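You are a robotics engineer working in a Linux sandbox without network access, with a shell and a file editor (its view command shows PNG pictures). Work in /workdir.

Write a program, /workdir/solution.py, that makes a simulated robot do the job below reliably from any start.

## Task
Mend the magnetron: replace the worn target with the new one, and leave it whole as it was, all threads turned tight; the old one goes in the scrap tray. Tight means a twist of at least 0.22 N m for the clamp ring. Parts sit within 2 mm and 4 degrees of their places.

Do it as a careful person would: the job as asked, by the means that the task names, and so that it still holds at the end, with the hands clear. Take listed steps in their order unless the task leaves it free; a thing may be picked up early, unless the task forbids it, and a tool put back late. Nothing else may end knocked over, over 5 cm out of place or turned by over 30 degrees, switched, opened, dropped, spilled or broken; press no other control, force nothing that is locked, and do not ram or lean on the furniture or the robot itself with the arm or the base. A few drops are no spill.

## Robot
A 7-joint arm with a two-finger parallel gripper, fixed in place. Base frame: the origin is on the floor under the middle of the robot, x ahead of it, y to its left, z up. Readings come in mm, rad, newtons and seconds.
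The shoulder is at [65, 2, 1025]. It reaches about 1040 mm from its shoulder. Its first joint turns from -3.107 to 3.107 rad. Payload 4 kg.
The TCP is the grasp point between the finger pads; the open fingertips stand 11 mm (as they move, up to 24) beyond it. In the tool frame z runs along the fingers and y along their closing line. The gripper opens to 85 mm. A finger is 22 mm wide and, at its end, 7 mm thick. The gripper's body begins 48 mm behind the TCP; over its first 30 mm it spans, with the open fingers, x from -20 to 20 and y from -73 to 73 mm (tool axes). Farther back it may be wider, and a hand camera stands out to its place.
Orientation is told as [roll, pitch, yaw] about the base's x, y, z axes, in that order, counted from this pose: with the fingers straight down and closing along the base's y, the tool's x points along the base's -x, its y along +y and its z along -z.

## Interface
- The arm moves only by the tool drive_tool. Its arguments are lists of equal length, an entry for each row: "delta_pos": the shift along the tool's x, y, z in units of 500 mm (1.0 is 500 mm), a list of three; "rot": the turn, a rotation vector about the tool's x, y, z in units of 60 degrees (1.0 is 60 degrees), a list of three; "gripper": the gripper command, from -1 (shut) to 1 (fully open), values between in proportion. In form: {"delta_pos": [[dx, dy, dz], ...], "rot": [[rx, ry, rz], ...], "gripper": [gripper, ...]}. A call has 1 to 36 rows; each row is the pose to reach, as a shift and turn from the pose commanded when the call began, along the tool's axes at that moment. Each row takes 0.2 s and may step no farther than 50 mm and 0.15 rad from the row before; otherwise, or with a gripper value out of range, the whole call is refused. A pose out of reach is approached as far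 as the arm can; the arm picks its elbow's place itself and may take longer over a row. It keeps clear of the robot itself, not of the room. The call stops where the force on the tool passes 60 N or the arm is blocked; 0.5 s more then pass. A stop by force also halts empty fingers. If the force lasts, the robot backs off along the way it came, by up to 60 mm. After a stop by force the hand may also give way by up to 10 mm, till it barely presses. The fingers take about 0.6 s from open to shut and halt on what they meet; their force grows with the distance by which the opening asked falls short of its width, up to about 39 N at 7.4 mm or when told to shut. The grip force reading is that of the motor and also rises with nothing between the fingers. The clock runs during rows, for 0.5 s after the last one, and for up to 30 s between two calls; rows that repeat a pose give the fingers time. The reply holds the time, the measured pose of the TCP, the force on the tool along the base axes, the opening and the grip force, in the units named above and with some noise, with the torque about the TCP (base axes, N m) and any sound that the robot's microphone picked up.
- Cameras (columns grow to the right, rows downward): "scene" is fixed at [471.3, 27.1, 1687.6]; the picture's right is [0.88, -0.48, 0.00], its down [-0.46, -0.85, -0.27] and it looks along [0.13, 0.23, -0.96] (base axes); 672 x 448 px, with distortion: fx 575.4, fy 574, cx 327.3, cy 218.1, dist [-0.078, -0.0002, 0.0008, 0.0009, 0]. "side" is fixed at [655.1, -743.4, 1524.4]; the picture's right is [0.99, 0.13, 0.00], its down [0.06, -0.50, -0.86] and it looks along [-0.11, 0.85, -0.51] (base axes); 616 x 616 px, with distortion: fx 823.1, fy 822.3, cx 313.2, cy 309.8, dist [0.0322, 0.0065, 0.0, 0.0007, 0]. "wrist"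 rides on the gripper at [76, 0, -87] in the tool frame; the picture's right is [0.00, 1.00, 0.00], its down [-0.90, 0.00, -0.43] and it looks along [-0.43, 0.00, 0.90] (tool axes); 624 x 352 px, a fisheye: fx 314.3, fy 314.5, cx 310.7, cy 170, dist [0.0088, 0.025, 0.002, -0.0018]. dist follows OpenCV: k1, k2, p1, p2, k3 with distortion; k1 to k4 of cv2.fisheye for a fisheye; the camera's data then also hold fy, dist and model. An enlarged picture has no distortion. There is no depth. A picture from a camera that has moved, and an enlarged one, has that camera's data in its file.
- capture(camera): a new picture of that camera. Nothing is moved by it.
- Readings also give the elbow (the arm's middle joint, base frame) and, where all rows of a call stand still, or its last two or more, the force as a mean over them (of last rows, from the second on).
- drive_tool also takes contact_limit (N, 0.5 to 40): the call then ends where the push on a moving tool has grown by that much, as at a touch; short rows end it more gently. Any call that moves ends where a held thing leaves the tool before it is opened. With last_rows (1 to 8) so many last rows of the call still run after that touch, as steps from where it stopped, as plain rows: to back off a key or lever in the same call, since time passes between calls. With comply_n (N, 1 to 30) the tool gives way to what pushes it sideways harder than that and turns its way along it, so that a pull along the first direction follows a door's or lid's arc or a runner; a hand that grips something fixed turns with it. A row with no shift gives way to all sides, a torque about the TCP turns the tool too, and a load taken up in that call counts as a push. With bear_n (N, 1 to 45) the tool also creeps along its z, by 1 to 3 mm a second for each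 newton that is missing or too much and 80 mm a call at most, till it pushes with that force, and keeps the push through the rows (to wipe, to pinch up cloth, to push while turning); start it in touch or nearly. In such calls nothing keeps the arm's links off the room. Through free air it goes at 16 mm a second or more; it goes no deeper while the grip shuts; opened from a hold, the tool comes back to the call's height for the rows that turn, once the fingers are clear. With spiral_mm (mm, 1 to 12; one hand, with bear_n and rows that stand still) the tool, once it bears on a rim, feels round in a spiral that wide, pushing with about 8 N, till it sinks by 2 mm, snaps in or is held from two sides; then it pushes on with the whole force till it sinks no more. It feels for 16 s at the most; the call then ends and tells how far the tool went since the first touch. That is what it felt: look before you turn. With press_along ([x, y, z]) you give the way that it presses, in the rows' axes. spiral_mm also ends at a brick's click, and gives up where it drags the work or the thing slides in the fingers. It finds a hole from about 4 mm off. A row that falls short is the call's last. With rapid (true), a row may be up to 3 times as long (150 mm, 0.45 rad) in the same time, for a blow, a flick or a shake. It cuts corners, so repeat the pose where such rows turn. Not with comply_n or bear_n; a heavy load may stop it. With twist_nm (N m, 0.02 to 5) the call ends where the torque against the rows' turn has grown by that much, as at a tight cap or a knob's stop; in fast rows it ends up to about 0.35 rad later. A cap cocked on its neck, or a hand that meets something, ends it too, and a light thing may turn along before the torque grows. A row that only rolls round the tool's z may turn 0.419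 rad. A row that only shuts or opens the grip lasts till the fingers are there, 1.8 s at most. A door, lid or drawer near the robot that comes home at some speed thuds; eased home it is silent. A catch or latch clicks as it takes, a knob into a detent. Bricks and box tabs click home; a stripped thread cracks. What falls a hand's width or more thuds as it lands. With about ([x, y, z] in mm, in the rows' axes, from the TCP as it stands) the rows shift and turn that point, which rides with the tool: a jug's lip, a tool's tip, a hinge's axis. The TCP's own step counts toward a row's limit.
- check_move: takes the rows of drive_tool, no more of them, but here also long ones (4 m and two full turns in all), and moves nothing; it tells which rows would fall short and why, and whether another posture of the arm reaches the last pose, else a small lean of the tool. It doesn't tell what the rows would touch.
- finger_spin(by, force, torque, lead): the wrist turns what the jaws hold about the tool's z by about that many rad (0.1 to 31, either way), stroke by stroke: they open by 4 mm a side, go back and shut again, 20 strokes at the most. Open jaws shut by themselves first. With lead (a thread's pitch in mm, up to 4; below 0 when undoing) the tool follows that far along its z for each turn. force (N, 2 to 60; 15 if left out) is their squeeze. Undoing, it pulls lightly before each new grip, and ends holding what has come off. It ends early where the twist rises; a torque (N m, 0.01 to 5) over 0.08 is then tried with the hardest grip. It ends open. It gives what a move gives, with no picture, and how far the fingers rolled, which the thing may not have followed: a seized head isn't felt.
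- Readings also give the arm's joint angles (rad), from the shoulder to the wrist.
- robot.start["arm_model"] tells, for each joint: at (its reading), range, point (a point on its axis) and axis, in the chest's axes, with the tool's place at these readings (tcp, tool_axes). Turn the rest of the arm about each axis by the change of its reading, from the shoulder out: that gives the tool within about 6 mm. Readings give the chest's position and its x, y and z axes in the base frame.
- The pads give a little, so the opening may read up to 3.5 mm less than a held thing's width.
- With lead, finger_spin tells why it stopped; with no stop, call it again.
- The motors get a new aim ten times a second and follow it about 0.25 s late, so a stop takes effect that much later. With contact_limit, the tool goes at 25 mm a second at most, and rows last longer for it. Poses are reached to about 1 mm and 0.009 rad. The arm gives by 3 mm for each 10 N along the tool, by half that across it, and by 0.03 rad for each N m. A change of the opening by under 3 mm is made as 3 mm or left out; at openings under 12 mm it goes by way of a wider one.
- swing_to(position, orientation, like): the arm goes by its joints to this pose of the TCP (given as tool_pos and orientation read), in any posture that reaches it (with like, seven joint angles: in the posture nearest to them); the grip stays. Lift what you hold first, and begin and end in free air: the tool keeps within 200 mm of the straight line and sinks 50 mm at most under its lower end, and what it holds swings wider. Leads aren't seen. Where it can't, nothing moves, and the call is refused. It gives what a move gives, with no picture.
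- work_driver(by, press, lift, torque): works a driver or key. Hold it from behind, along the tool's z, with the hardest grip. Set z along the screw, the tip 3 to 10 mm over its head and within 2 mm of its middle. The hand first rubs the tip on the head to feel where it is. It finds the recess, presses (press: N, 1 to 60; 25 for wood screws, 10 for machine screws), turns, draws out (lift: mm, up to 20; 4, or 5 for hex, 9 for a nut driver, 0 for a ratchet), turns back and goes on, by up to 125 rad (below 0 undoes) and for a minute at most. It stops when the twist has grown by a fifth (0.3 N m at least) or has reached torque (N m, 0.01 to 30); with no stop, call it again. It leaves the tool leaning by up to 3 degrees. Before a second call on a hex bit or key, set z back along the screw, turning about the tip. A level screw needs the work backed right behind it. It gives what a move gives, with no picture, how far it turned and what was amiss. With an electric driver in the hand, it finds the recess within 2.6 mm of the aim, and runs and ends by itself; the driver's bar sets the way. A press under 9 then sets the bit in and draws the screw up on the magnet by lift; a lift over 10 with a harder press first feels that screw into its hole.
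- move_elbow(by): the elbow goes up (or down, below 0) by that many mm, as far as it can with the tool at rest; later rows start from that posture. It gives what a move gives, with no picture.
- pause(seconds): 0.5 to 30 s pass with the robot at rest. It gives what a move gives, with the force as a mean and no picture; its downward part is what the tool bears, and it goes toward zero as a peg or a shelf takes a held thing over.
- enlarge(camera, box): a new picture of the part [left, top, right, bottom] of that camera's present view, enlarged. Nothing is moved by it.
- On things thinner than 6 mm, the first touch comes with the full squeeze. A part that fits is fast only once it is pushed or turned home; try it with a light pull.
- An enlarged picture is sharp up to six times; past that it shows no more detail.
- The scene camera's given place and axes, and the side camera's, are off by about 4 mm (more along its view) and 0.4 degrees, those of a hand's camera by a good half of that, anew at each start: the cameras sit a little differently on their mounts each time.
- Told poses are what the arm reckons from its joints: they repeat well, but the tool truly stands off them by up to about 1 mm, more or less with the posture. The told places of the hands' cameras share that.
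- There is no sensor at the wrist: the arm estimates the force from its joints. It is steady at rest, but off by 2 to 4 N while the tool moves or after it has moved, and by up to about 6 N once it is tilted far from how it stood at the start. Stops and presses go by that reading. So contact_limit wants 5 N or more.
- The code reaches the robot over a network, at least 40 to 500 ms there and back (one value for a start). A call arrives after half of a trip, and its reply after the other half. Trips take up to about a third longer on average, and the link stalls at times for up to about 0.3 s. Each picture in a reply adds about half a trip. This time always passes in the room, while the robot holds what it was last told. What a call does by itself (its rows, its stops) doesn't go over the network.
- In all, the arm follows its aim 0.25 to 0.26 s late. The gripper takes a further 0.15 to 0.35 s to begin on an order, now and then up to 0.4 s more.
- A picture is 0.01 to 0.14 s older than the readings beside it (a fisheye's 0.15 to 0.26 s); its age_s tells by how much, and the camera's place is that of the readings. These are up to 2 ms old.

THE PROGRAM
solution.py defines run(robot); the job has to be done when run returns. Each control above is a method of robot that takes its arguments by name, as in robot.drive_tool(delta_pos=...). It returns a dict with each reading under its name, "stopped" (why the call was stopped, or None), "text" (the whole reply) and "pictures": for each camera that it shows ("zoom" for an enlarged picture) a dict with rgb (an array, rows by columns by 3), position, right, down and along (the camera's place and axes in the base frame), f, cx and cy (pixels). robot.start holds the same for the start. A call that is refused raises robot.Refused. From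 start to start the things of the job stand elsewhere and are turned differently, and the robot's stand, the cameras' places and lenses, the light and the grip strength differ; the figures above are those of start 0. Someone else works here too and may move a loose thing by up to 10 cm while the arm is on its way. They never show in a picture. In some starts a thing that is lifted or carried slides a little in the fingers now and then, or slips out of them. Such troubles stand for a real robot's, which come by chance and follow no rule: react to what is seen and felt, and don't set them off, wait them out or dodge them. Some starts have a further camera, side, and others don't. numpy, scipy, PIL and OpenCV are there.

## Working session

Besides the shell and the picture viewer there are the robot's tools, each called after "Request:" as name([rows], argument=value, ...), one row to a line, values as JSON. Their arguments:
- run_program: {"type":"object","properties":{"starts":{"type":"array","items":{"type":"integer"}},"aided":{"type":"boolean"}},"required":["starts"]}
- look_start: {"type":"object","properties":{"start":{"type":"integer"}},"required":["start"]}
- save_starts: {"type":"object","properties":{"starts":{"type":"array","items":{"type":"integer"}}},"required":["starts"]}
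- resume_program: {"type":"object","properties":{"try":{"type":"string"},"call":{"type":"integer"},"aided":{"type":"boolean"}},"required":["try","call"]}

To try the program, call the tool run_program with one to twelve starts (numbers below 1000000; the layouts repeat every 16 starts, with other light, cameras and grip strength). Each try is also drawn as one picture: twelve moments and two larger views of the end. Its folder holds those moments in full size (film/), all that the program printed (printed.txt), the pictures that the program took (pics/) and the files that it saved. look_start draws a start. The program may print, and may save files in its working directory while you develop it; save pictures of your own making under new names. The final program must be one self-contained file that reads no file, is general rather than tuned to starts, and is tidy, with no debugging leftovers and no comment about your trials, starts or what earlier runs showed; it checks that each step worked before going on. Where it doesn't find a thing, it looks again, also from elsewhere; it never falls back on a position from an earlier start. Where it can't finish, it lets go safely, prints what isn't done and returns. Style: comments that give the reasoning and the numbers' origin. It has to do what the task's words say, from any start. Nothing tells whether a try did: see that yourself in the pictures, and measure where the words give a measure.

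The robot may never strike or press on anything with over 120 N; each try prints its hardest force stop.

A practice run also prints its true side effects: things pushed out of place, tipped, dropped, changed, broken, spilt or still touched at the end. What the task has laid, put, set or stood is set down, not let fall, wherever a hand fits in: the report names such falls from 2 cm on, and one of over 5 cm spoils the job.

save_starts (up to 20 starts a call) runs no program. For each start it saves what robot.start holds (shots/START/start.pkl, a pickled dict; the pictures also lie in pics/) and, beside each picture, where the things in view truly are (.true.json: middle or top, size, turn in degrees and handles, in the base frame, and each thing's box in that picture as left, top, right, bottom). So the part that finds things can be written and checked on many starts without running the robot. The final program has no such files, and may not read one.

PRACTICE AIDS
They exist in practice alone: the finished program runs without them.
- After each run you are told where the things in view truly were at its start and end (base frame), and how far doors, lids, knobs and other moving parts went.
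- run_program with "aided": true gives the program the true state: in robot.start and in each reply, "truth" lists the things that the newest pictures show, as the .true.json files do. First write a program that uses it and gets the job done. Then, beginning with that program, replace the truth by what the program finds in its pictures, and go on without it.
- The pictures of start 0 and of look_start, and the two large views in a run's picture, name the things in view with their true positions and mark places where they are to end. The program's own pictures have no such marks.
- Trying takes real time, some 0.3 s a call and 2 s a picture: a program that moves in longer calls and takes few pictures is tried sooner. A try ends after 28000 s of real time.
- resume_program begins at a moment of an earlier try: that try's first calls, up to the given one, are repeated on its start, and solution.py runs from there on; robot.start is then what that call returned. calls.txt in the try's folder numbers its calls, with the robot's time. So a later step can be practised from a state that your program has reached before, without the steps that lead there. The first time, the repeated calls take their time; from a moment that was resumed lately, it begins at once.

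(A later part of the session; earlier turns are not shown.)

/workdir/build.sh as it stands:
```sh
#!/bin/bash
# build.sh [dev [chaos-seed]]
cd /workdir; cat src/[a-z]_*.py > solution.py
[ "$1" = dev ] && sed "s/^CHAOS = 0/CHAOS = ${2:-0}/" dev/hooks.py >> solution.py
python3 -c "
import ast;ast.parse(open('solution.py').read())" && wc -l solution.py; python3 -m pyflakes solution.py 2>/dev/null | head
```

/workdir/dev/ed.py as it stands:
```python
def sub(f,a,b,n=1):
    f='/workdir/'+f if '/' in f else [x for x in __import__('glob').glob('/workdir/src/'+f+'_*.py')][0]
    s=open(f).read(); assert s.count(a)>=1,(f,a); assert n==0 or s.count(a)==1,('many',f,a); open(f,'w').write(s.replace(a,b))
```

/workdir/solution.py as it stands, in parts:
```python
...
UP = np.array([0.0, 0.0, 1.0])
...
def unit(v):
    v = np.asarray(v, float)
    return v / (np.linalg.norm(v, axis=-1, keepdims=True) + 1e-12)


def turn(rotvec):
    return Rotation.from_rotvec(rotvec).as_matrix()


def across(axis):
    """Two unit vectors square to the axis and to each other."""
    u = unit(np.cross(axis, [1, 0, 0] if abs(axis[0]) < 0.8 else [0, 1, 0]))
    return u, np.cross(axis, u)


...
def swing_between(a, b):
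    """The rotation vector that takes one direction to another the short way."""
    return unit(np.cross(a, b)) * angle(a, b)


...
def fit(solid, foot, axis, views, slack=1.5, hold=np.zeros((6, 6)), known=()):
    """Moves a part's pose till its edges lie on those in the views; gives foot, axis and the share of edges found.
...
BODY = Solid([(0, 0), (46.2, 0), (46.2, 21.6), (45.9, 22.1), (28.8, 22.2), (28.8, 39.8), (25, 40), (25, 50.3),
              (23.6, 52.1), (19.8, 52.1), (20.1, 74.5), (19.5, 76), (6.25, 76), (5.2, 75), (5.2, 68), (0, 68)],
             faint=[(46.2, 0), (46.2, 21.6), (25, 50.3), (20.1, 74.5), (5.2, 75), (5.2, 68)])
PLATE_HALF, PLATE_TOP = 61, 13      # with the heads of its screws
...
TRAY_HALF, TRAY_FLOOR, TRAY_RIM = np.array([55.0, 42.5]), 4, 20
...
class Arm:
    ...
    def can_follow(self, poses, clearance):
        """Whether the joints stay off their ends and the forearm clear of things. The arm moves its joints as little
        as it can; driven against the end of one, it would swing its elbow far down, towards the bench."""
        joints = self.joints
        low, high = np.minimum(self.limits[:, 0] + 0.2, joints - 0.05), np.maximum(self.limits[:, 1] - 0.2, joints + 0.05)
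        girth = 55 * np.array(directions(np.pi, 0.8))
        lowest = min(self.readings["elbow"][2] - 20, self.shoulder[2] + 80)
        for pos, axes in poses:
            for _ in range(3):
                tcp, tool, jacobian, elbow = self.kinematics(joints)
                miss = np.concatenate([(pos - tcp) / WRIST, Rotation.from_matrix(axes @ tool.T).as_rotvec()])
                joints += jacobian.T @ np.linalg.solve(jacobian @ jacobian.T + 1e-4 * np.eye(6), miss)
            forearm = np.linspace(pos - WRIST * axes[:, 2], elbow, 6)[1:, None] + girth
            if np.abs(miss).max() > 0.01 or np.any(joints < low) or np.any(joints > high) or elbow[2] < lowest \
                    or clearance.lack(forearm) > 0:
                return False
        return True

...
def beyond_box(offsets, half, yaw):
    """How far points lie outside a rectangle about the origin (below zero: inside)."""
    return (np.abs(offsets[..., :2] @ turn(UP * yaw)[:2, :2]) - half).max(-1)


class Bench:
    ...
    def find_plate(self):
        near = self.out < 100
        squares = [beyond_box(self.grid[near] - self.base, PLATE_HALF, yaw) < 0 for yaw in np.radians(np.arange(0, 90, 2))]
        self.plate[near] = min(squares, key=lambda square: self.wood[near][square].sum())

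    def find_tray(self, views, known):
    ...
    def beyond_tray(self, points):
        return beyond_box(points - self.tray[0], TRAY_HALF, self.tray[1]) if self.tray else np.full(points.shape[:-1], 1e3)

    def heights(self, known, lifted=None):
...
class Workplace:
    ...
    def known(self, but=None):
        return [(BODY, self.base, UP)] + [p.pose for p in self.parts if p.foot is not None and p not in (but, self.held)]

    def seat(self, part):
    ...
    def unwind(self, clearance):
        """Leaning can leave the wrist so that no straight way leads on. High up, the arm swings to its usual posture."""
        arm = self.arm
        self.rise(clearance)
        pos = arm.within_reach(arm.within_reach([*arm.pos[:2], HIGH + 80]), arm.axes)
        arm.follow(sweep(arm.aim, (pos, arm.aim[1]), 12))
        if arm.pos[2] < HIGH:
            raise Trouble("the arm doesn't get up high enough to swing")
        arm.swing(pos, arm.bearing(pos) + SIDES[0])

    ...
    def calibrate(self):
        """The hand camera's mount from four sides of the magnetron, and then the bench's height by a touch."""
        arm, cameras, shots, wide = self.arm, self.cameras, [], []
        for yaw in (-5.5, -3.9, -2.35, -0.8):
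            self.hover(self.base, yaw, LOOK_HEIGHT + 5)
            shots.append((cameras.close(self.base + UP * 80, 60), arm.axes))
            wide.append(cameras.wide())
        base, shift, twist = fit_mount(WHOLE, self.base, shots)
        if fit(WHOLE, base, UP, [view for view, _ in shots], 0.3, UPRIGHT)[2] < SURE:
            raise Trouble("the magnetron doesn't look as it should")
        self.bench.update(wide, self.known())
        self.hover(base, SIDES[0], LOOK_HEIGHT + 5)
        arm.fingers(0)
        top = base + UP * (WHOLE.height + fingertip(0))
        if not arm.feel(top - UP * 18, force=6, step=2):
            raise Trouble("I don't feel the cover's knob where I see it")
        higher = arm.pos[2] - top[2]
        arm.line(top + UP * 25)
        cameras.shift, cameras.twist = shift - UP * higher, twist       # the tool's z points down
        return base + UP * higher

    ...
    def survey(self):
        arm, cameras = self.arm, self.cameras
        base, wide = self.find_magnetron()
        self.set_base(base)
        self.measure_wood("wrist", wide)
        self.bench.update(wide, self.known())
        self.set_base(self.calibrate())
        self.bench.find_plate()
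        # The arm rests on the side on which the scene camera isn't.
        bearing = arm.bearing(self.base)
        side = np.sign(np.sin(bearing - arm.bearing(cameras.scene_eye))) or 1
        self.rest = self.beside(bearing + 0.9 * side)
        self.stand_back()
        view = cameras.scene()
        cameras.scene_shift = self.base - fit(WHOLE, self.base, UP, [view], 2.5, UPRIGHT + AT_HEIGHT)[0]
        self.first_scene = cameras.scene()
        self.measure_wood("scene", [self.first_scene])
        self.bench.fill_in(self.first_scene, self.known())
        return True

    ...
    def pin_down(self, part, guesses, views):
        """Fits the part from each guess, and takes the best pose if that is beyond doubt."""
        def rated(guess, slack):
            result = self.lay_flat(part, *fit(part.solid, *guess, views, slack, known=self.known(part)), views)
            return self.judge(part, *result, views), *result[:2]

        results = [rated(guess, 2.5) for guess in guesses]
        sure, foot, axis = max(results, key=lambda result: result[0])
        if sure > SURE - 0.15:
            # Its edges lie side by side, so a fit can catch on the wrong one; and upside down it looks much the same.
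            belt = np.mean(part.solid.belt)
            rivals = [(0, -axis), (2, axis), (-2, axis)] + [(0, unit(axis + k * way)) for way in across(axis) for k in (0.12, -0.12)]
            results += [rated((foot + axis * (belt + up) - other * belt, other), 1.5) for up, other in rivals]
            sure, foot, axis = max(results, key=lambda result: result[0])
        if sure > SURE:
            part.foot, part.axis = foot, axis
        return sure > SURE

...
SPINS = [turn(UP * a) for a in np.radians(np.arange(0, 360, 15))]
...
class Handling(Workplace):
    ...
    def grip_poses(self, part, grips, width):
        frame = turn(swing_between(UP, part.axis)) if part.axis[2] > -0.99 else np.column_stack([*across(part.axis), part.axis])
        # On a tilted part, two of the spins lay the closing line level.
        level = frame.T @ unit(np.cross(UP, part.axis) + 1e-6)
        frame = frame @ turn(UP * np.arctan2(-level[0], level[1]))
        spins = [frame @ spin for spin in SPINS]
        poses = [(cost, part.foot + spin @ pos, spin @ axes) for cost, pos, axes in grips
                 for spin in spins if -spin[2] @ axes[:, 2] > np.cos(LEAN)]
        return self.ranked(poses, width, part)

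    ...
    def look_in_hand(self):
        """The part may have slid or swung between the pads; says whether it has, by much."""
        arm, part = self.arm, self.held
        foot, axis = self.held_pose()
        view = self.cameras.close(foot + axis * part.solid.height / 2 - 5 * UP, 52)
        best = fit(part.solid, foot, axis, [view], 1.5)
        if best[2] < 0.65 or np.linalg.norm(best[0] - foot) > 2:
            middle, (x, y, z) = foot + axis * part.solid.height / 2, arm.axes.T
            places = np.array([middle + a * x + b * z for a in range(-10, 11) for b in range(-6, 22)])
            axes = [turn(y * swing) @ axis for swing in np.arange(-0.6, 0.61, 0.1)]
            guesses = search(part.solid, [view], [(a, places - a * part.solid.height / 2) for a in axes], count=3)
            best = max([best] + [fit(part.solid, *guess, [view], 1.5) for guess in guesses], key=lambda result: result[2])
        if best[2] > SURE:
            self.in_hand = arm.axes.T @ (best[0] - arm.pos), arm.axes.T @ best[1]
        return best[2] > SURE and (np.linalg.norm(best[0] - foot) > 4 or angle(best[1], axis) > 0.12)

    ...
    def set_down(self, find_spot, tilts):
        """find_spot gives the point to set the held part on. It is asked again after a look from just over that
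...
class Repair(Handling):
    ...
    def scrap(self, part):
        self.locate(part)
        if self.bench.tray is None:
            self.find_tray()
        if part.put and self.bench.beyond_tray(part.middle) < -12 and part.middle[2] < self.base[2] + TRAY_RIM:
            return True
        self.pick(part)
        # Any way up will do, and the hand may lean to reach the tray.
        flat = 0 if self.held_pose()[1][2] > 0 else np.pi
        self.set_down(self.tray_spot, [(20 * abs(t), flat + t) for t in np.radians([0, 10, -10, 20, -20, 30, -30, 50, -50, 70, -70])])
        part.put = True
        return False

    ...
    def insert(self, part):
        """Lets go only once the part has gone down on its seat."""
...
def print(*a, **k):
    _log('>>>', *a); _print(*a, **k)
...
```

Request:
run_program(starts=[32,33,40,41,43,47])

```text
start 32: the program ran to its end; ended at 868 s after 546 calls; force stops 0; side effects: none; picture: runs/026_start32/film.png
truly, at the start (base frame, mm): new target middle [576.0, 332.0, 747.0], turned 24.0 degrees; shield middle [523.0, 269.0, 808.0], turned -45.0 degrees; dust cover middle [523.0, 269.0, 842.0], turned -45.0 degrees; scrap tray top [693.0, 198.0, 744.0], turned -45.0 degrees
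truly, at the end (base frame, mm): new target middle [523.0, 269.0, 817.0], turned 16.0 degrees; shield middle [523.0, 269.0, 808.0], turned -42.0 degrees; dust cover middle [523.0, 269.0, 842.0], turned -53.0 degrees; worn target middle [693.0, 198.0, 751.0], turned -90.0 degrees; scrap tray top [694.0, 199.0, 744.0], turned -45.0 degrees; white specimen carton left front ear middle [112.0, 453.0, 741.0], turned to -0.0 degrees (shut 90.0, open 0.0); white specimen carton inner wall middle [224.0, 490.0, 741.0], turned to 0.0 degrees (shut 90.0, open 0.0); white specimen carton wall top middle [205.0, 509.0, 741.0], turned to 0.0 degrees (shut 90.0, open 0.0); white specimen carton left side middle [36.0, 529.0, 741.0], turned to -0.0 degrees (shut 90.0, open 0.0); white specimen carton front wall middle [185.0, 529.0, 741.0], turned to -0.0 degrees (shut 90.0, open 0.0)
truly, parts that move: white specimen carton inner wall turns from 90 (shut) to 0 (open) degrees: 0 at the start, 0 to 0 on the way, 0 at the end; white specimen carton wall top turns from 90 (shut) to 0 (open) degrees: 0 at the start, 0 to 0 on the way, 0 at the end; white specimen carton right front ear turns from 90 (shut) to 0 (open) degrees: -0 at the start, -0 to -0 on the way, -0 at the end; white specimen carton front wall turns from 90 (shut) to 0 (open) degrees: -0 at the start, -0 to -0 on the way, -0 at the end; white specimen carton left front ear turns from 90 (shut) to 0 (open) degrees: -0 at the start, -0 to -0 on the way, -0 at the end; white specimen carton left side turns from 90 (shut) to 0 (open) degrees: -0 at the start, -0 to -0 on the way, -0 at the end; white specimen carton right side turns from 90 (shut) to 0 (open) degrees: -0 at the start, -0 to -0 on the way, -0 at the end
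done: find the magnetron
done: find the new target
done: take the dust cover off
done: take the shield off
done: unscrew the clamp ring
done: put the worn target in the scrap tray
fit the new target: it slipped out of the fingers
done: fit the new target
screw the clamp ring tight: the clamp ring isn't where it was
the ring holds 0.49 N m after 3.0 turns
done: screw the clamp ring tight
done: press the shield on
done: press the dust cover on
done: see that the worn target is still in the tray

start 33: the program ran to its end; ended at 797 s after 510 calls; force stops 0; side effects: none; picture: runs/026_start33/film.png
truly, at the start (base frame, mm): new target middle [430.0, 503.0, 747.0], turned -11.0 degrees; shield middle [523.0, 339.0, 808.0], turned -45.0 degrees; dust cover middle [523.0, 339.0, 842.0], turned -45.0 degrees; scrap tray top [693.0, 269.0, 744.0], turned -45.0 degrees
truly, at the end (base frame, mm): new target middle [523.0, 339.0, 817.0], turned -42.0 degrees; shield middle [523.0, 339.0, 808.0], turned -19.0 degrees; dust cover middle [523.0, 339.0, 842.0], turned -30.0 degrees; worn target middle [692.0, 269.0, 751.0], turned -74.0 degrees; scrap tray top [694.0, 269.0, 744.0], turned -45.0 degrees
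truly, parts that move: white specimen carton inner wall turns from 90 (shut) to 0 (open) degrees: 0 at the start, 0 to 0 on the way, 0 at the end; white specimen carton wall top turns from 90 (shut) to 0 (open) degrees: 0 at the start, 0 to 0 on the way, 0 at the end; white specimen carton right front ear turns from 90 (shut) to 0 (open) degrees: -0 at the start, -0 to -0 on the way, -0 at the end; white specimen carton front wall turns from 90 (shut) to 0 (open) degrees: -0 at the start, -0 to -0 on the way, -0 at the end; white specimen carton left front ear turns from 90 (shut) to 0 (open) degrees: -0 at the start, -0 to -0 on the way, -0 at the end; white specimen carton right side turns from 90 (shut) to 0 (open) degrees: -0 at the start, -0 to -0 on the way, -0 at the end; white specimen carton left side turns from 90 (shut) to 0 (open) degrees: -0 at the start, -0 to -0 on the way, -0 at the end
done: find the magnetron
done: find the new target
done: take the dust cover off
done: take the shield off
done: unscrew the clamp ring
done: put the worn target in the scrap tray
done: fit the new target
the ring holds 0.54 N m after 3.0 turns
done: screw the clamp ring tight
done: press the shield on
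done: press the dust cover on
done: see that the worn target is still in the tray

start 40: the program ran to its end; ended at 876 s after 537 calls; force stops 0; side effects: none; picture: runs/026_start40/film.png
truly, at the start (base frame, mm): new target middle [516.0, 489.0, 747.0], turned 167.0 degrees; shield middle [559.0, 375.0, 808.0], turned -45.0 degrees; dust cover middle [559.0, 375.0, 842.0], turned -45.0 degrees; scrap tray top [728.0, 304.0, 744.0], turned -45.0 degrees
truly, at the end (base frame, mm): new target middle [559.0, 375.0, 817.0], turned 151.0 degrees; shield middle [559.0, 375.0, 808.0], turned -38.0 degrees; dust cover middle [559.0, 375.0, 842.0], turned -28.0 degrees; worn target middle [726.0, 307.0, 751.0], turned -107.0 degrees; scrap tray top [729.0, 304.0, 744.0], turned -45.0 degrees; white specimen carton left front ear middle [148.0, 559.0, 741.0], turned to -0.0 degrees (shut 90.0, open 0.0)
truly, parts that move: white specimen carton inner wall turns from 90 (shut) to 0 (open) degrees: 0 at the start, 0 to 0 on the way, 0 at the end; white specimen carton wall top turns from 90 (shut) to 0 (open) degrees: 0 at the start, 0 to 0 on the way, 0 at the end; white specimen carton right front ear turns from 90 (shut) to 0 (open) degrees: -0 at the start, -0 to -0 on the way, -0 at the end; white specimen carton front wall turns from 90 (shut) to 0 (open) degrees: -0 at the start, -0 to -0 on the way, -0 at the end; white specimen carton left front ear turns from 90 (shut) to 0 (open) degrees: -0 at the start, -0 to -0 on the way, -0 at the end; white specimen carton right side turns from 90 (shut) to 0 (open) degrees: -0 at the start, -0 to -0 on the way, -0 at the end; white specimen carton left side turns from 90 (shut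) to 0 (open) degrees: -0 at the start, -0 to -0 on the way, -0 at the end
done: find the magnetron
done: find the new target
done: take the dust cover off
done: take the shield off
done: unscrew the clamp ring
done: put the worn target in the scrap tray
done: fit the new target
the ring holds 0.57 N m after 3.0 turns
done: screw the clamp ring tight
press the shield on: the shield isn't where it was
done: press the shield on
done: press the dust cover on
done: see that the worn target is still in the tray

start 41: the program ran to its end; ended at 792 s after 518 calls; force stops 0; side effects: none; picture: runs/026_start41/film.png
truly, at the start (base frame, mm): new target middle [377.0, 562.0, 747.0], turned -87.0 degrees; shield middle [488.0, 375.0, 808.0], turned -45.0 degrees; dust cover middle [488.0, 375.0, 842.0], turned -45.0 degrees; scrap tray top [657.0, 304.0, 744.0], turned -45.0 degrees; white specimen carton left front ear middle [77.0, 559.0, 741.0], turned to -0.0 degrees (shut 90.0, open 0.0); white specimen carton inner wall middle [188.0, 596.0, 741.0], turned to 0.0 degrees (shut 90.0, open 0.0); white specimen carton wall top middle [169.0, 615.0, 741.0], turned to 0.0 degrees (shut 90.0, open 0.0); white specimen carton front wall middle [150.0, 635.0, 741.0], turned to -0.0 degrees (shut 90.0, open 0.0); white specimen carton left side middle [0.0, 635.0, 741.0], turned to -0.0 degrees (shut 90.0, open 0.0); white specimen carton middle [75.0, 709.0, 741.0], turned 45.0 degrees; white specimen carton right front ear middle [226.0, 708.0, 741.0], turned to -0.0 degrees (shut 90.0, open 0.0); white specimen carton left back ear middle [-74.0, 709.0, 741.0], turned to 0.0 degrees (shut 90.0, open 0.0)
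truly, at the end (base frame, mm): new target middle [488.0, 375.0, 817.0], turned -119.0 degrees; shield middle [488.0, 375.0, 808.0], turned -21.0 degrees; dust cover middle [488.0, 375.0, 842.0], turned -26.0 degrees; worn target middle [656.0, 306.0, 751.0], turned -91.0 degrees; scrap tray top [658.0, 305.0, 744.0], turned -45.0 degrees; white specimen carton left front ear middle [77.0, 559.0, 741.0], turned to -0.0 degrees (shut 90.0, open 0.0)
truly, parts that move: white specimen carton left front ear turns from 90 (shut) to 0 (open) degrees: -0 at the start, -0 to -0 on the way, -0 at the end; white specimen carton inner wall turns from 90 (shut) to 0 (open) degrees: 0 at the start, 0 to 0 on the way, 0 at the end; white specimen carton wall top turns from 90 (shut) to 0 (open) degrees: 0 at the start, 0 to 0 on the way, 0 at the end; white specimen carton front wall turns from 90 (shut) to 0 (open) degrees: -0 at the start, -0 to -0 on the way, -0 at the end; white specimen carton left side turns from 90 (shut) to 0 (open) degrees: -0 at the start, -0 to -0 on the way, -0 at the end; white specimen carton right front ear turns from 90 (shut) to 0 (open) degrees: -0 at the start, -0 to -0 on the way, -0 at the end; white specimen carton left back ear turns from 90 (shut) to 0 (open) degrees: 0 at the start, 0 to 0 on the way, 0 at the end; white specimen carton right side turns from 90 (shut) to 0 (open) degrees: -0 at the start, -0 to -0 on the way, -0 at the end
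done: find the magnetron
done: find the new target
done: take the dust cover off
done: take the shield off
done: unscrew the clamp ring
done: put the worn target in the scrap tray
done: fit the new target
the ring holds 0.53 N m after 3.0 turns
done: screw the clamp ring tight
done: press the shield on
done: press the dust cover on
done: see that the worn target is still in the tray

start 43: the program ran to its end; ended at 834 s after 547 calls; force stops 0; side effects: none; picture: runs/026_start43/film.png
truly, at the start (base frame, mm): new target middle [344.0, 492.0, 747.0], turned 0.0 degrees; shield middle [417.0, 375.0, 808.0], turned -45.0 degrees; dust cover middle [417.0, 375.0, 842.0], turned -45.0 degrees; scrap tray top [587.0, 304.0, 744.0], turned -45.0 degrees; white specimen carton inner wall middle [118.0, 596.0, 741.0], turned to 0.0 degrees (shut 90.0, open 0.0); white specimen carton wall top middle [99.0, 615.0, 741.0], turned to 0.0 degrees (shut 90.0, open 0.0); white specimen carton left front ear middle [6.0, 559.0, 741.0], turned to -0.0 degrees (shut 90.0, open 0.0); white specimen carton front wall middle [79.0, 635.0, 741.0], turned to -0.0 degrees (shut 90.0, open 0.0); white specimen carton right front ear middle [155.0, 708.0, 741.0], turned to -0.0 degrees (shut 90.0, open 0.0)
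truly, at the end (base frame, mm): new target middle [417.0, 375.0, 817.0], turned -9.0 degrees; shield middle [417.0, 375.0, 808.0], turned -21.0 degrees; dust cover middle [417.0, 375.0, 842.0], turned -64.0 degrees; worn target middle [587.0, 306.0, 751.0], turned -105.0 degrees; scrap tray top [587.0, 304.0, 744.0], turned -45.0 degrees
truly, parts that move: white specimen carton inner wall turns from 90 (shut) to 0 (open) degrees: 0 at the start, 0 to 0 on the way, 0 at the end; white specimen carton wall top turns from 90 (shut) to 0 (open) degrees: 0 at the start, 0 to 0 on the way, 0 at the end; white specimen carton left front ear turns from 90 (shut) to 0 (open) degrees: -0 at the start, -0 to -0 on the way, -0 at the end; white specimen carton front wall turns from 90 (shut) to 0 (open) degrees: -0 at the start, -0 to -0 on the way, -0 at the end; white specimen carton right front ear turns from 90 (shut) to 0 (open) degrees: -0 at the start, -0 to -0 on the way, -0 at the end; white specimen carton right side turns from 90 (shut) to 0 (open) degrees: -0 at the start, -0 to -0 on the way, -0 at the end; white specimen carton left side turns from 90 (shut) to 0 (open) degrees: -0 at the start, -0 to -0 on the way, -0 at the end
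done: find the magnetron
done: find the new target
done: take the dust cover off
done: take the shield off
done: unscrew the clamp ring
done: put the worn target in the scrap tray
done: fit the new target
the ring holds 0.74 N m after 3.1 turns
done: screw the clamp ring tight
done: press the shield on
press the dust cover on: the dust cover isn't where it was
done: press the dust cover on
done: see that the worn target is still in the tray

start 47: the program ran to its end; ended at 934 s after 563 calls; force stops 0; side effects: none; picture: runs/026_start47/film.png
truly, at the start (base frame, mm): new target middle [455.0, 531.0, 747.0], turned 24.0 degrees; shield middle [558.0, 304.0, 808.0], turned -45.0 degrees; dust cover middle [558.0, 304.0, 842.0], turned -45.0 degrees; scrap tray top [728.0, 234.0, 744.0], turned -45.0 degrees
truly, at the end (base frame, mm): new target middle [558.0, 305.0, 817.0], turned 0.0 degrees; shield middle [558.0, 304.0, 808.0], turned -18.0 degrees; dust cover middle [558.0, 304.0, 842.0], turned -21.0 degrees; worn target middle [727.0, 234.0, 751.0], turned -75.0 degrees; scrap tray top [729.0, 234.0, 744.0], turned -45.0 degrees; white specimen carton left front ear middle [147.0, 488.0, 741.0], turned to -0.0 degrees (shut 90.0, open 0.0); white specimen carton left side middle [71.0, 564.0, 741.0], turned to -0.0 degrees (shut 90.0, open 0.0); white specimen carton inner wall middle [259.0, 526.0, 741.0], turned to 0.0 degrees (shut 90.0, open 0.0)
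truly, parts that move: white specimen carton inner wall turns from 90 (shut) to 0 (open) degrees: 0 at the start, 0 to 0 on the way, 0 at the end; white specimen carton wall top turns from 90 (shut) to 0 (open) degrees: 0 at the start, 0 to 0 on the way, 0 at the end; white specimen carton right front ear turns from 90 (shut) to 0 (open) degrees: -0 at the start, -0 to -0 on the way, -0 at the end; white specimen carton front wall turns from 90 (shut) to 0 (open) degrees: -0 at the start, -0 to -0 on the way, -0 at the end; white specimen carton left front ear turns from 90 (shut) to 0 (open) degrees: -0 at the start, -0 to -0 on the way, -0 at the end; white specimen carton left side turns from 90 (shut) to 0 (open) degrees: -0 at the start, -0 to -0 on the way, -0 at the end; white specimen carton right side turns from 90 (shut) to 0 (open) degrees: -0 at the start, -0 to -0 on the way, -0 at the end; white specimen carton right back ear turns from 90 (shut) to 0 (open) degrees: 0 at the start, 0 to 0 on the way, 0 at the end
done: find the magnetron
done: find the new target
done: take the dust cover off
done: take the shield off
done: unscrew the clamp ring
done: put the worn target in the scrap tray
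fit the new target: the new target isn't where it was
done: fit the new target
the ring holds 0.50 N m after 3.0 turns
done: screw the clamp ring tight
done: press the shield on
done: press the dust cover on
done: see that the worn target is still in the tray
```

View /workdir/runs/026_start32/film.png

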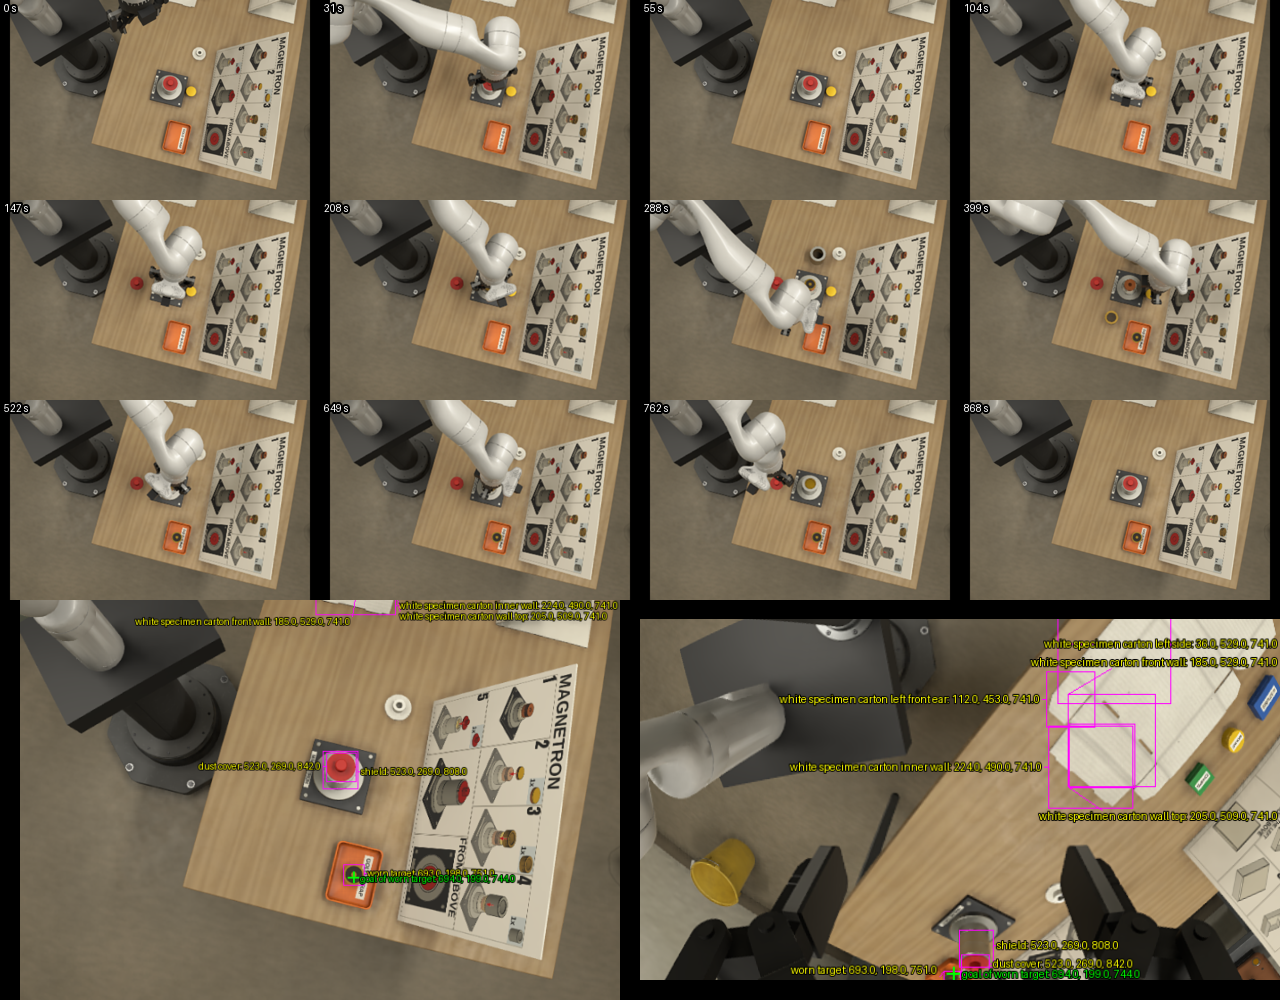

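```bash
cd /workdir && for r in runs/026_*; do echo == $r; python3 dev/dr.py $(basename $r) | cut -c1-220; done; cat dev/dr.py | head -20; cat show.sh
```

```text
== runs/026_start32
== 026_start32
256 SLIP fit the new target: :. G0. DONE
309 >>> screw the clamp ring tight: the clamp ring isn't where it was
== runs/026_start33
== 026_start33
== runs/026_start40
== 026_start40
384 >>> press the shield on: the shield isn't where it was
== runs/026_start41
== 026_start41
== runs/026_start43
== 026_start43
458 >>> press the dust cover on: the dust cover isn't where it was
== runs/026_start47
== 026_start47
270 >>> fit the new target: the new target isn't where it was
"""dr.py run: drops and their outcome"""
import sys,glob,re
for run in sys.argv[1:]:
  for d in sorted(glob.glob('/workdir/runs/'+run+'*')):
    print('==',d.split('/')[-1]); line=None; n=0
    def flush():
        if line: print(line[:260])
    for l in open(d+'/log.txt'):
        m=re.match(r'(\d+) ',l)
        if m: n=m[1]
        if 'CHAOS drop' in l or 'slipped' in l: flush(); line=f"{n} "+(l[15:].split('[')[0] if 'CHAOS' in l else 'SLIP '+l[4:24])+':'; continue
        if 'insert>bear' in l and 'strain' not in l: print('    ',n,l[l.find('first touch'):][:90].strip())
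        if line is None:
            if l.startswith('>>>') and not re.match('>>> (done|the ring holds)',l): print(n,l.strip()[:150])
            continue
        m=re.match(r'\s+## PIN (.*?) True.*?err \[(.*?)\] tilt ([\d.]+) true (\d+)',l)
        if m: line+=f" ({float(m[3]):.0f}/{m[4]}"+(' ERR' if max(abs(float(x)) for x in m[2].split())>2.8 else '')+')'
        elif '## PIN' in l: line+='.'
        if '## SIGHT' in l: line+=' S'
        m=re.match(r'\s+## GRIP .*\((.*), (.*)\) lean (\d+)',l)
#!/bin/bash
# show.sh run from to  (regex or call numbers)
f=$(ls -d /workdir/runs/$1*)/log.txt
awk -v a="$2" -v b="$3" '{ if(!on && ((a ~ /^[0-9]+$/) ? ($1==a) : ($0 ~ a))) on=1; else if(on && ((b ~ /^[0-9]+$/) ? ($1==b) : ($0 ~ b))) {print; exit} if(on) print }' $f | grep -v "capture\|enlarge${4:+\|$4}" | sed -E 's/\[-?0\.0, -?0\.0, /[/; s/; the commanded.*//; s/the force on the tool changed by as much.*/TOUCH/; s/out of reach, approached as far as the arm can/OOR/; s/ j3 .* j7 / j/; s/ t[0-9]+ / /' | cut -c1-${W:-190}
```

```bash
cd /workdir && for a in "026_start32 290 330" "026_start40 370 405" "026_start43 445 480" "026_start47 255 300"; do set -- $a; echo == $1; W=140 ./show.sh $1 $2 $3 "hover\|travel\| fit \|line" | grep "##\|>>>" ; done; W=170 ./show.sh 026_start32 240 275 " fit "
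```

```text
== 026_start32
  ## PIN new target True 0.8s [521.79 269.12 809.96] 
  ## PIN clamp ring True 1.5s [582.75 156.18 740.67] 
>>> screw the clamp ring tight: the clamp ring isn't where it was
  ## PIN clamp ring False 0.1s truth None None
  ## PIN clamp ring True 2.1s [633.96 136.96 740.54] 
  ## PIN clamp ring True 1.4s [633.88 137.04 740.63] 
== 026_start40
  ## PIN clamp ring True 1.3s [559.9  375.61 804.46] 
>>> done: screw the clamp ring tight
  ## PIN shield True 1.6s [619.6  261.57 740.63] 
>>> press the shield on: the shield isn't where it was
  ## PIN shield False 0.2s truth None None
  ## PIN shield False 0.9s truth None None
  ## PIN shield False 0.8s truth None None
  ## SIGHT shield [[558.0317711516143, 231.5590768282832], [560.0317711516143, 419.5590768282832], [562.0317711516143, 331.5590768282832], [
== 026_start43
  ## PIN shield True 1.3s [416.99 374.76 779.82] 
>>> done: press the shield on
  ## PIN dust cover True 1.0s [328.07 288.51 739.81] 
>>> press the dust cover on: the dust cover isn't where it was
  ## PIN dust cover False 0.1s truth None None
  ## PIN dust cover False 0.6s truth None None
  ## PIN dust cover False 0.7s truth None None
  ## SIGHT dust cover [[267.10334581361366, 278.66761128246617], [341.10334581361366, 484.66761128246617], [435.10334581361366, 394.66761128
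== 026_start47
  ## PIN new target True 0.9s [455.96 530.55 739.29] 
  ## PIN new target False 0.1s truth None None
  ## PIN new target False 0.5s truth None None
  ## PIN new target False 0.4s truth None None
  ## SIGHT new target [[483.2837146047275, 598.0929988327632], [449.2837146047275, 516.0929988327632], [571.2837146047275, 350.0929988327631
  ## PIN new target True 1.3s [484.95 593.43 740.19] 
240 examine>hover>travel 4 [574.9, 331.9, 894.5] [-1.0] F [-0.7, 1.5, 1.1] Tz 0.09 g 85.0 j1.3 e1284
  ## PIN new target True 0.8s [575.02 331.56 740.43] 
243 reach_round>reach_round>travel 10 [575.1, 331.1, 828.4] [-2.14] F [0.7, 1.8, 0.2] Tz 0.02 g 85.0 j0.3 e1274
244 reach_round>reach_round>fingers 1 [575.1, 331.1, 828.5] [-2.14] F [0.7, 1.7, -0.1] Tz -0.01 g 51.1 j0.3 e1274
245 reach_round>reach_round>line 2 [575.1, 331.1, 828.5] [-2.14] F [0.8, 1.8, -0.3] Tz 0.0 g 51.1 j0.3 e1274
246 reach_round>lower>feel 9 10 [575.1, 331.4, 785.8] [-2.14] F [-0.5, 1.5, 1.6] Tz 0.15 g 51.1 j0.2 e1255
247 reach_round>settle>line 2 [575.6, 331.5, 786.8] [-2.14] F [-0.6, 1.5, 1.7] Tz 0.16 g 51.1 j0.2 e1255
248 reach_round>settle>line 2 [575.6, 331.5, 786.7] [-2.14] F [-0.4, 1.7, 1.8] Tz 0.13 g 51.1 j0.2 e1255
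249 reach_round>settle>line 2 [574.2, 331.9, 787.7] [-2.14] F [-0.5, 0.3, 1.0] Tz 0.05 g 51.1 j0.2 e1256
250 reach_round>settle>line 2 [575.3, 331.3, 786.9] [0.0, 0.01, -2.14] F [-0.3, 1.8, 0.0] Tz 0.02 g 51.1 j0.2 e1257
252 reach_round>lower>feel 4 10 [575.0, 331.5, 771.2] [-0.0, 0.01, -2.14] F [-0.1, 0.2, 3.2] Tz 0.23 g 51.1 j0.2 e1249
253 reach_round>settle>line 2 [575.1, 331.3, 770.3] [0.0, 0.01, -2.14] F [-1.0, -0.3, 2.4] Tz 0.25 g 51.1 j0.2 e1249
254 reach_round>settle>line 2 [575.0, 332.2, 771.1] [-2.14] F [-0.4, 0.9, 2.5] Tz 0.14 g 51.1 j0.2 e1247
  ## GRIP new target (38, True) lean 0
255 take_hold>grip>fingers 1 [575.1, 332.2, 771.1] [-2.13] F [0.2, 1.9, 1.6] Tz 0.09 g 37.1 j0.2 e1247
256 pick>pull_out>strain 5 [575.3, 332.2, 785.0] [-2.13] F [0.1, 0.1, -0.7] Tz -0.14 g 9.4 j0.3 e1254 stopped in row 5: the held thing left the tool
257 recover>fingers 1 [575.4, 332.3, 785.3] [-2.13] F [0.4, 0.0, -0.9] Tz -0.16 g 51.4 j0.3 e1254
258 recover pause [575.4, 332.3, 785.3] [-2.13] F [-0.2, 0.0, -0.7] Tz -0.17 g 51.4 j0.3 e1254
259 recover>line 7 [575.1, 332.4, 824.7] [-2.13] F [0.1, 1.0, -0.4] Tz -0.03 g 51.4 j0.3 e1272
260 examine>hover>fingers 1 [575.2, 332.4, 824.9] [-2.13] F [-0.2, 1.1, -0.4] Tz -0.04 g 85.0 j0.3 e1272
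261 examine>hover>travel 2 [575.6, 332.6, 829.5] [-2.13] F [0.1, 0.8, 0.1] Tz -0.06 g 85.0 j0.3 e1274
262 examine>hover>travel 10 [575.4, 332.3, 895.0] [-1.0] F [-0.3, -1.2, 0.1] Tz -0.19 g 85.0 j1.3 e1283
265 examine>hover>travel 20 [574.9, 332.3, 894.7] [2.55] F [0.7, 0.3, 0.7] Tz 0.04 g 85.0 j-1.2 e1304
266 examine>hover>travel 4 [575.9, 332.4, 895.4] [2.14] F [-1.2, 0.5, -0.1] Tz 0.1 g 85.0 j-1.5 e1304
  ## PIN new target True 0.8s [582.5  325.82 740.07] 
269 reach_round>reach_round>travel 13 [582.6, 326.0, 829.4] [-2.47] F [-1.4, 0.1, 2.0] Tz -0.06 g 85.0 j-0.0 e1274
270 reach_round>reach_round>fingers 1 [582.6, 326.0, 829.4] [-2.47] F [-1.2, 0.0, 1.7] Tz -0.05 g 51.1 j-0.0 e1274
271 reach_round>reach_round>line 2 [582.6, 326.0, 829.4] [-2.47] F [-1.2, 0.3, 2.2] Tz -0.06 g 51.1 j-0.0 e1274
272 reach_round>lower>feel 9 10 [582.4, 326.0, 786.8] [-2.47] F [-0.2, -0.9, 2.8] Tz 0.06 g 51.1 j-0.0 e1255
273 reach_round>settle>line 2 [582.4, 326.0, 786.6] [-2.47] F [-0.3, -0.9, 2.8] Tz 0.08 g 51.1 j-0.0 e1255
275 reach_round>lower>feel 4 10 [582.5, 325.8, 770.7] [-2.47] F [-0.4, 1.4, 3.0] Tz 0.2 g 51.1 j-0.0 e1248
```

```bash
cd /workdir; for f in runs/0*/log.txt; do if ! grep -q CHAOS $f; then grep -B1 "slipped" $f | grep -v slipped | grep -v "^--" | sed "s|^|$(dirname $f | cut -d/ -f2) |" | cut -c1-150; fi; done; ls runs | wc -l; awk 'length > 120 {print FILENAME": "FNR": "length}' src/*.py
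```

```text
018_start0 265 t386 insert>carry>travel 6 [544.0, 292.7, 855.7] [-0.02, 0.02, -2.31] F [1.9, -1.1, 0.4] Tz 0.0 g 22.0 j3 0.0 j7 0.3 e1327 stopped in r
020_start5 210 t316 set_down>carry>travel 11 [620.3, 438.5, 854.7] [0.04, 0.1, -1.39] F [0.0, -0.3, 1.6] Tz -0.05 g 7.9 j3 -0.2 j7 1.1 e1212 stopped i
021_start4 200 t316 set_down>carry>travel 3 [488.9, 302.5, 859.4] [0.0, -0.01, -1.82] F [2.0, 1.1, -1.0] Tz -0.16 g 37.4 j3 -0.3 j7 0.5 e1342 stopped 
026_start32 256 t392 pick>pull_out>strain 5 [575.3, 332.2, 785.0] [0.0, 0.0, -2.13] F [0.1, 0.1, -0.7] Tz -0.14 g 9.4 j3 -0.3 j7 0.3 e1254 stopped in 
45
src/d_arm.py: 75: 122
src/e_bench.py: 83: 123
src/e_bench.py: 103: 123
src/f_find.py: 23: 121
src/f_find.py: 72: 121
src/f_find.py: 274: 133
src/g_job.py: 78: 128
src/g_job.py: 147: 122
src/g_job.py: 305: 134
```

```bash
cd /workdir && python3 - <<'E'
import sys
sys.path.insert(0,'dev')
from ed import sub
sub('d', """        low, high = np.minimum(self.limits[:, 0] + 0.2, joints - 0.05), np.maximum(self.limits[:, 1] - 0.2, joints + 0.05)
""", """        low = np.minimum(self.limits[:, 0] + 0.2, joints - 0.05)
        high = np.maximum(self.limits[:, 1] - 0.2, joints + 0.05)
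""")
sub('e', """        squares = [beyond_box(self.grid[near] - self.base, PLATE_HALF, yaw) < 0 for yaw in np.radians(np.arange(0, 90, 2))]
""", """        squares = [beyond_box(self.grid[near] - self.base, PLATE_HALF, yaw) < 0
                   for yaw in np.radians(np.arange(0, 90, 2))]
""")
sub('e', """        return beyond_box(points - self.tray[0], TRAY_HALF, self.tray[1]) if self.tray else np.full(points.shape[:-1], 1e3)
""", """        if self.tray is None:
            return np.full(points.shape[:-1], np.inf)
        return beyond_box(points - self.tray[0], TRAY_HALF, self.tray[1])
""")
sub('f', """        return [(BODY, self.base, UP)] + [p.pose for p in self.parts if p.foot is not None and p not in (but, self.held)]
""", """        \"\"\"The poses of the magnetron's body and of the parts that are at rest in a known place.\"\"\"
        resting = [part for part in self.parts if part.foot is not None and part not in (but, self.held)]
        return [(BODY, self.base, UP)] + [part.pose for part in resting]
""")
sub('f', """        \"\"\"Leaning can leave the wrist so that no straight way leads on. High up, the arm swings to its usual posture.\"\"\"
""", """        \"\"\"Leaning can leave the wrist so that no straight way leads on. High up, the arm can swing out of that.\"\"\"
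""")
sub('f', """            rivals = [(0, -axis), (2, axis), (-2, axis)] + [(0, unit(axis + k * way)) for way in across(axis) for k in (0.12, -0.12)]
""", """            rivals = [(0, -axis), (2, axis), (-2, axis)]
            rivals += [(0, unit(axis + k * way)) for way in across(axis) for k in (0.12, -0.12)]
""")
sub('f', """        cameras.shift, cameras.twist = shift - UP * higher, twist       # the tool's z points down
""", """        cameras.shift += shift - UP * higher        # the tool's z points down
        cameras.twist += twist
""")
sub('f', """        cameras.scene_shift = self.base - fit(""", """        cameras.scene_shift += self.base - fit(""")
sub('g', """        frame = turn(swing_between(UP, part.axis)) if part.axis[2] > -0.99 else np.column_stack([*across(part.axis), part.axis])
        # On a tilted part, two of the spins lay the closing line level.
        level = frame.T @ unit(np.cross(UP, part.axis) + 1e-6)
        frame = frame @ turn(UP * np.arctan2(-level[0], level[1]))
        spins = [frame @ spin for spin in SPINS]
""", """        \"\"\"The grips at every spin about the part's axis; on a tilted part, two spins lay the closing line level.\"\"\"
        level = unit(np.cross(UP, part.axis) + 1e-9 * across(part.axis)[0])
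        spins = [np.column_stack([np.cross(level, part.axis), level, part.axis]) @ spin for spin in SPINS]
""")
sub('g', """            best = max([best] + [fit(part.solid, *guess, [view], 1.5) for guess in guesses], key=lambda result: result[2])
""", """            best = max(best, *(fit(part.solid, *guess, [view], 1.5) for guess in guesses), key=lambda result: result[2])
""")
sub('g', """        self.set_down(self.tray_spot, [(20 * abs(t), flat + t) for t in np.radians([0, 10, -10, 20, -20, 30, -30, 50, -50, 70, -70])])
""", """        tilts = np.radians([0, 10, -10, 20, -20, 30, -30, 50, -50, 70, -70])
        self.set_down(self.tray_spot, [(20 * abs(tilt), flat + tilt) for tilt in tilts])
""")
E
./build.sh; awk 'length > 120 {print FILENAME": "FNR": "length}' src/*.py
python3 - <<'E'
import ast,collections,re
src=open('/workdir/solution.py').read()
t=ast.parse(src)
names=collections.Counter(re.findall(r'[A-Za-z_]\w*', re.sub(r'#.*','',re.sub(r'""".*?"""','',src,flags=re.S))))
for n in ast.walk(t):
    if isinstance(n,(ast.FunctionDef,ast.ClassDef)) and names[n.name]<2: print('unused def',n.name)
    if isinstance(n,ast.FunctionDef):
        used={m.id for m in ast.walk(n) if isinstance(m,ast.Name) and isinstance(m.ctx,ast.Load)}
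        for a in n.args.args:
            if a.arg not in used and a.arg!='self': print('unused arg',n.name,a.arg)
        for m in ast.walk(n):
            if isinstance(m,ast.Name) and isinstance(m.ctx,ast.Store) and m.id not in used and m.id!='_': print('unused var',n.name,m.id)
st={m.attr for m in ast.walk(t) if isinstance(m,ast.Attribute) and isinstance(m.ctx,ast.Store)}
ld={m.attr for m in ast.walk(t) if isinstance(m,ast.Attribute) and isinstance(m.ctx,ast.Load)}
print('attrs never read',st-ld)
for n in t.body:
    if isinstance(n,ast.Assign):
        for m in ast.walk(n.targets[0]):
            if isinstance(m,ast.Name) and names[m.id]<2: print('unused const',m.id)
E
```

```text
1658 solution.py
unused def run
unused arg tray_spot chosen
attrs never read set()
```

```bash
cd /workdir && python3 - <<'E'
import sys
sys.path.insert(0,'dev')
from ed import sub
sub('g', """            best = max(best, *(fit(part.solid, *guess, [view], 1.5) for guess in guesses), key=lambda result: result[2])
""", """            results = [best] + [fit(part.solid, *guess, [view], 1.5) for guess in guesses]
            best = max(results, key=lambda result: result[2])
""")
sub('g', "+ 1e-9 * across(part.axis)[0])", "+ 1e-6 * across(part.axis)[0])")
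E
./build.sh dev
```

```text
1752 solution.py
```

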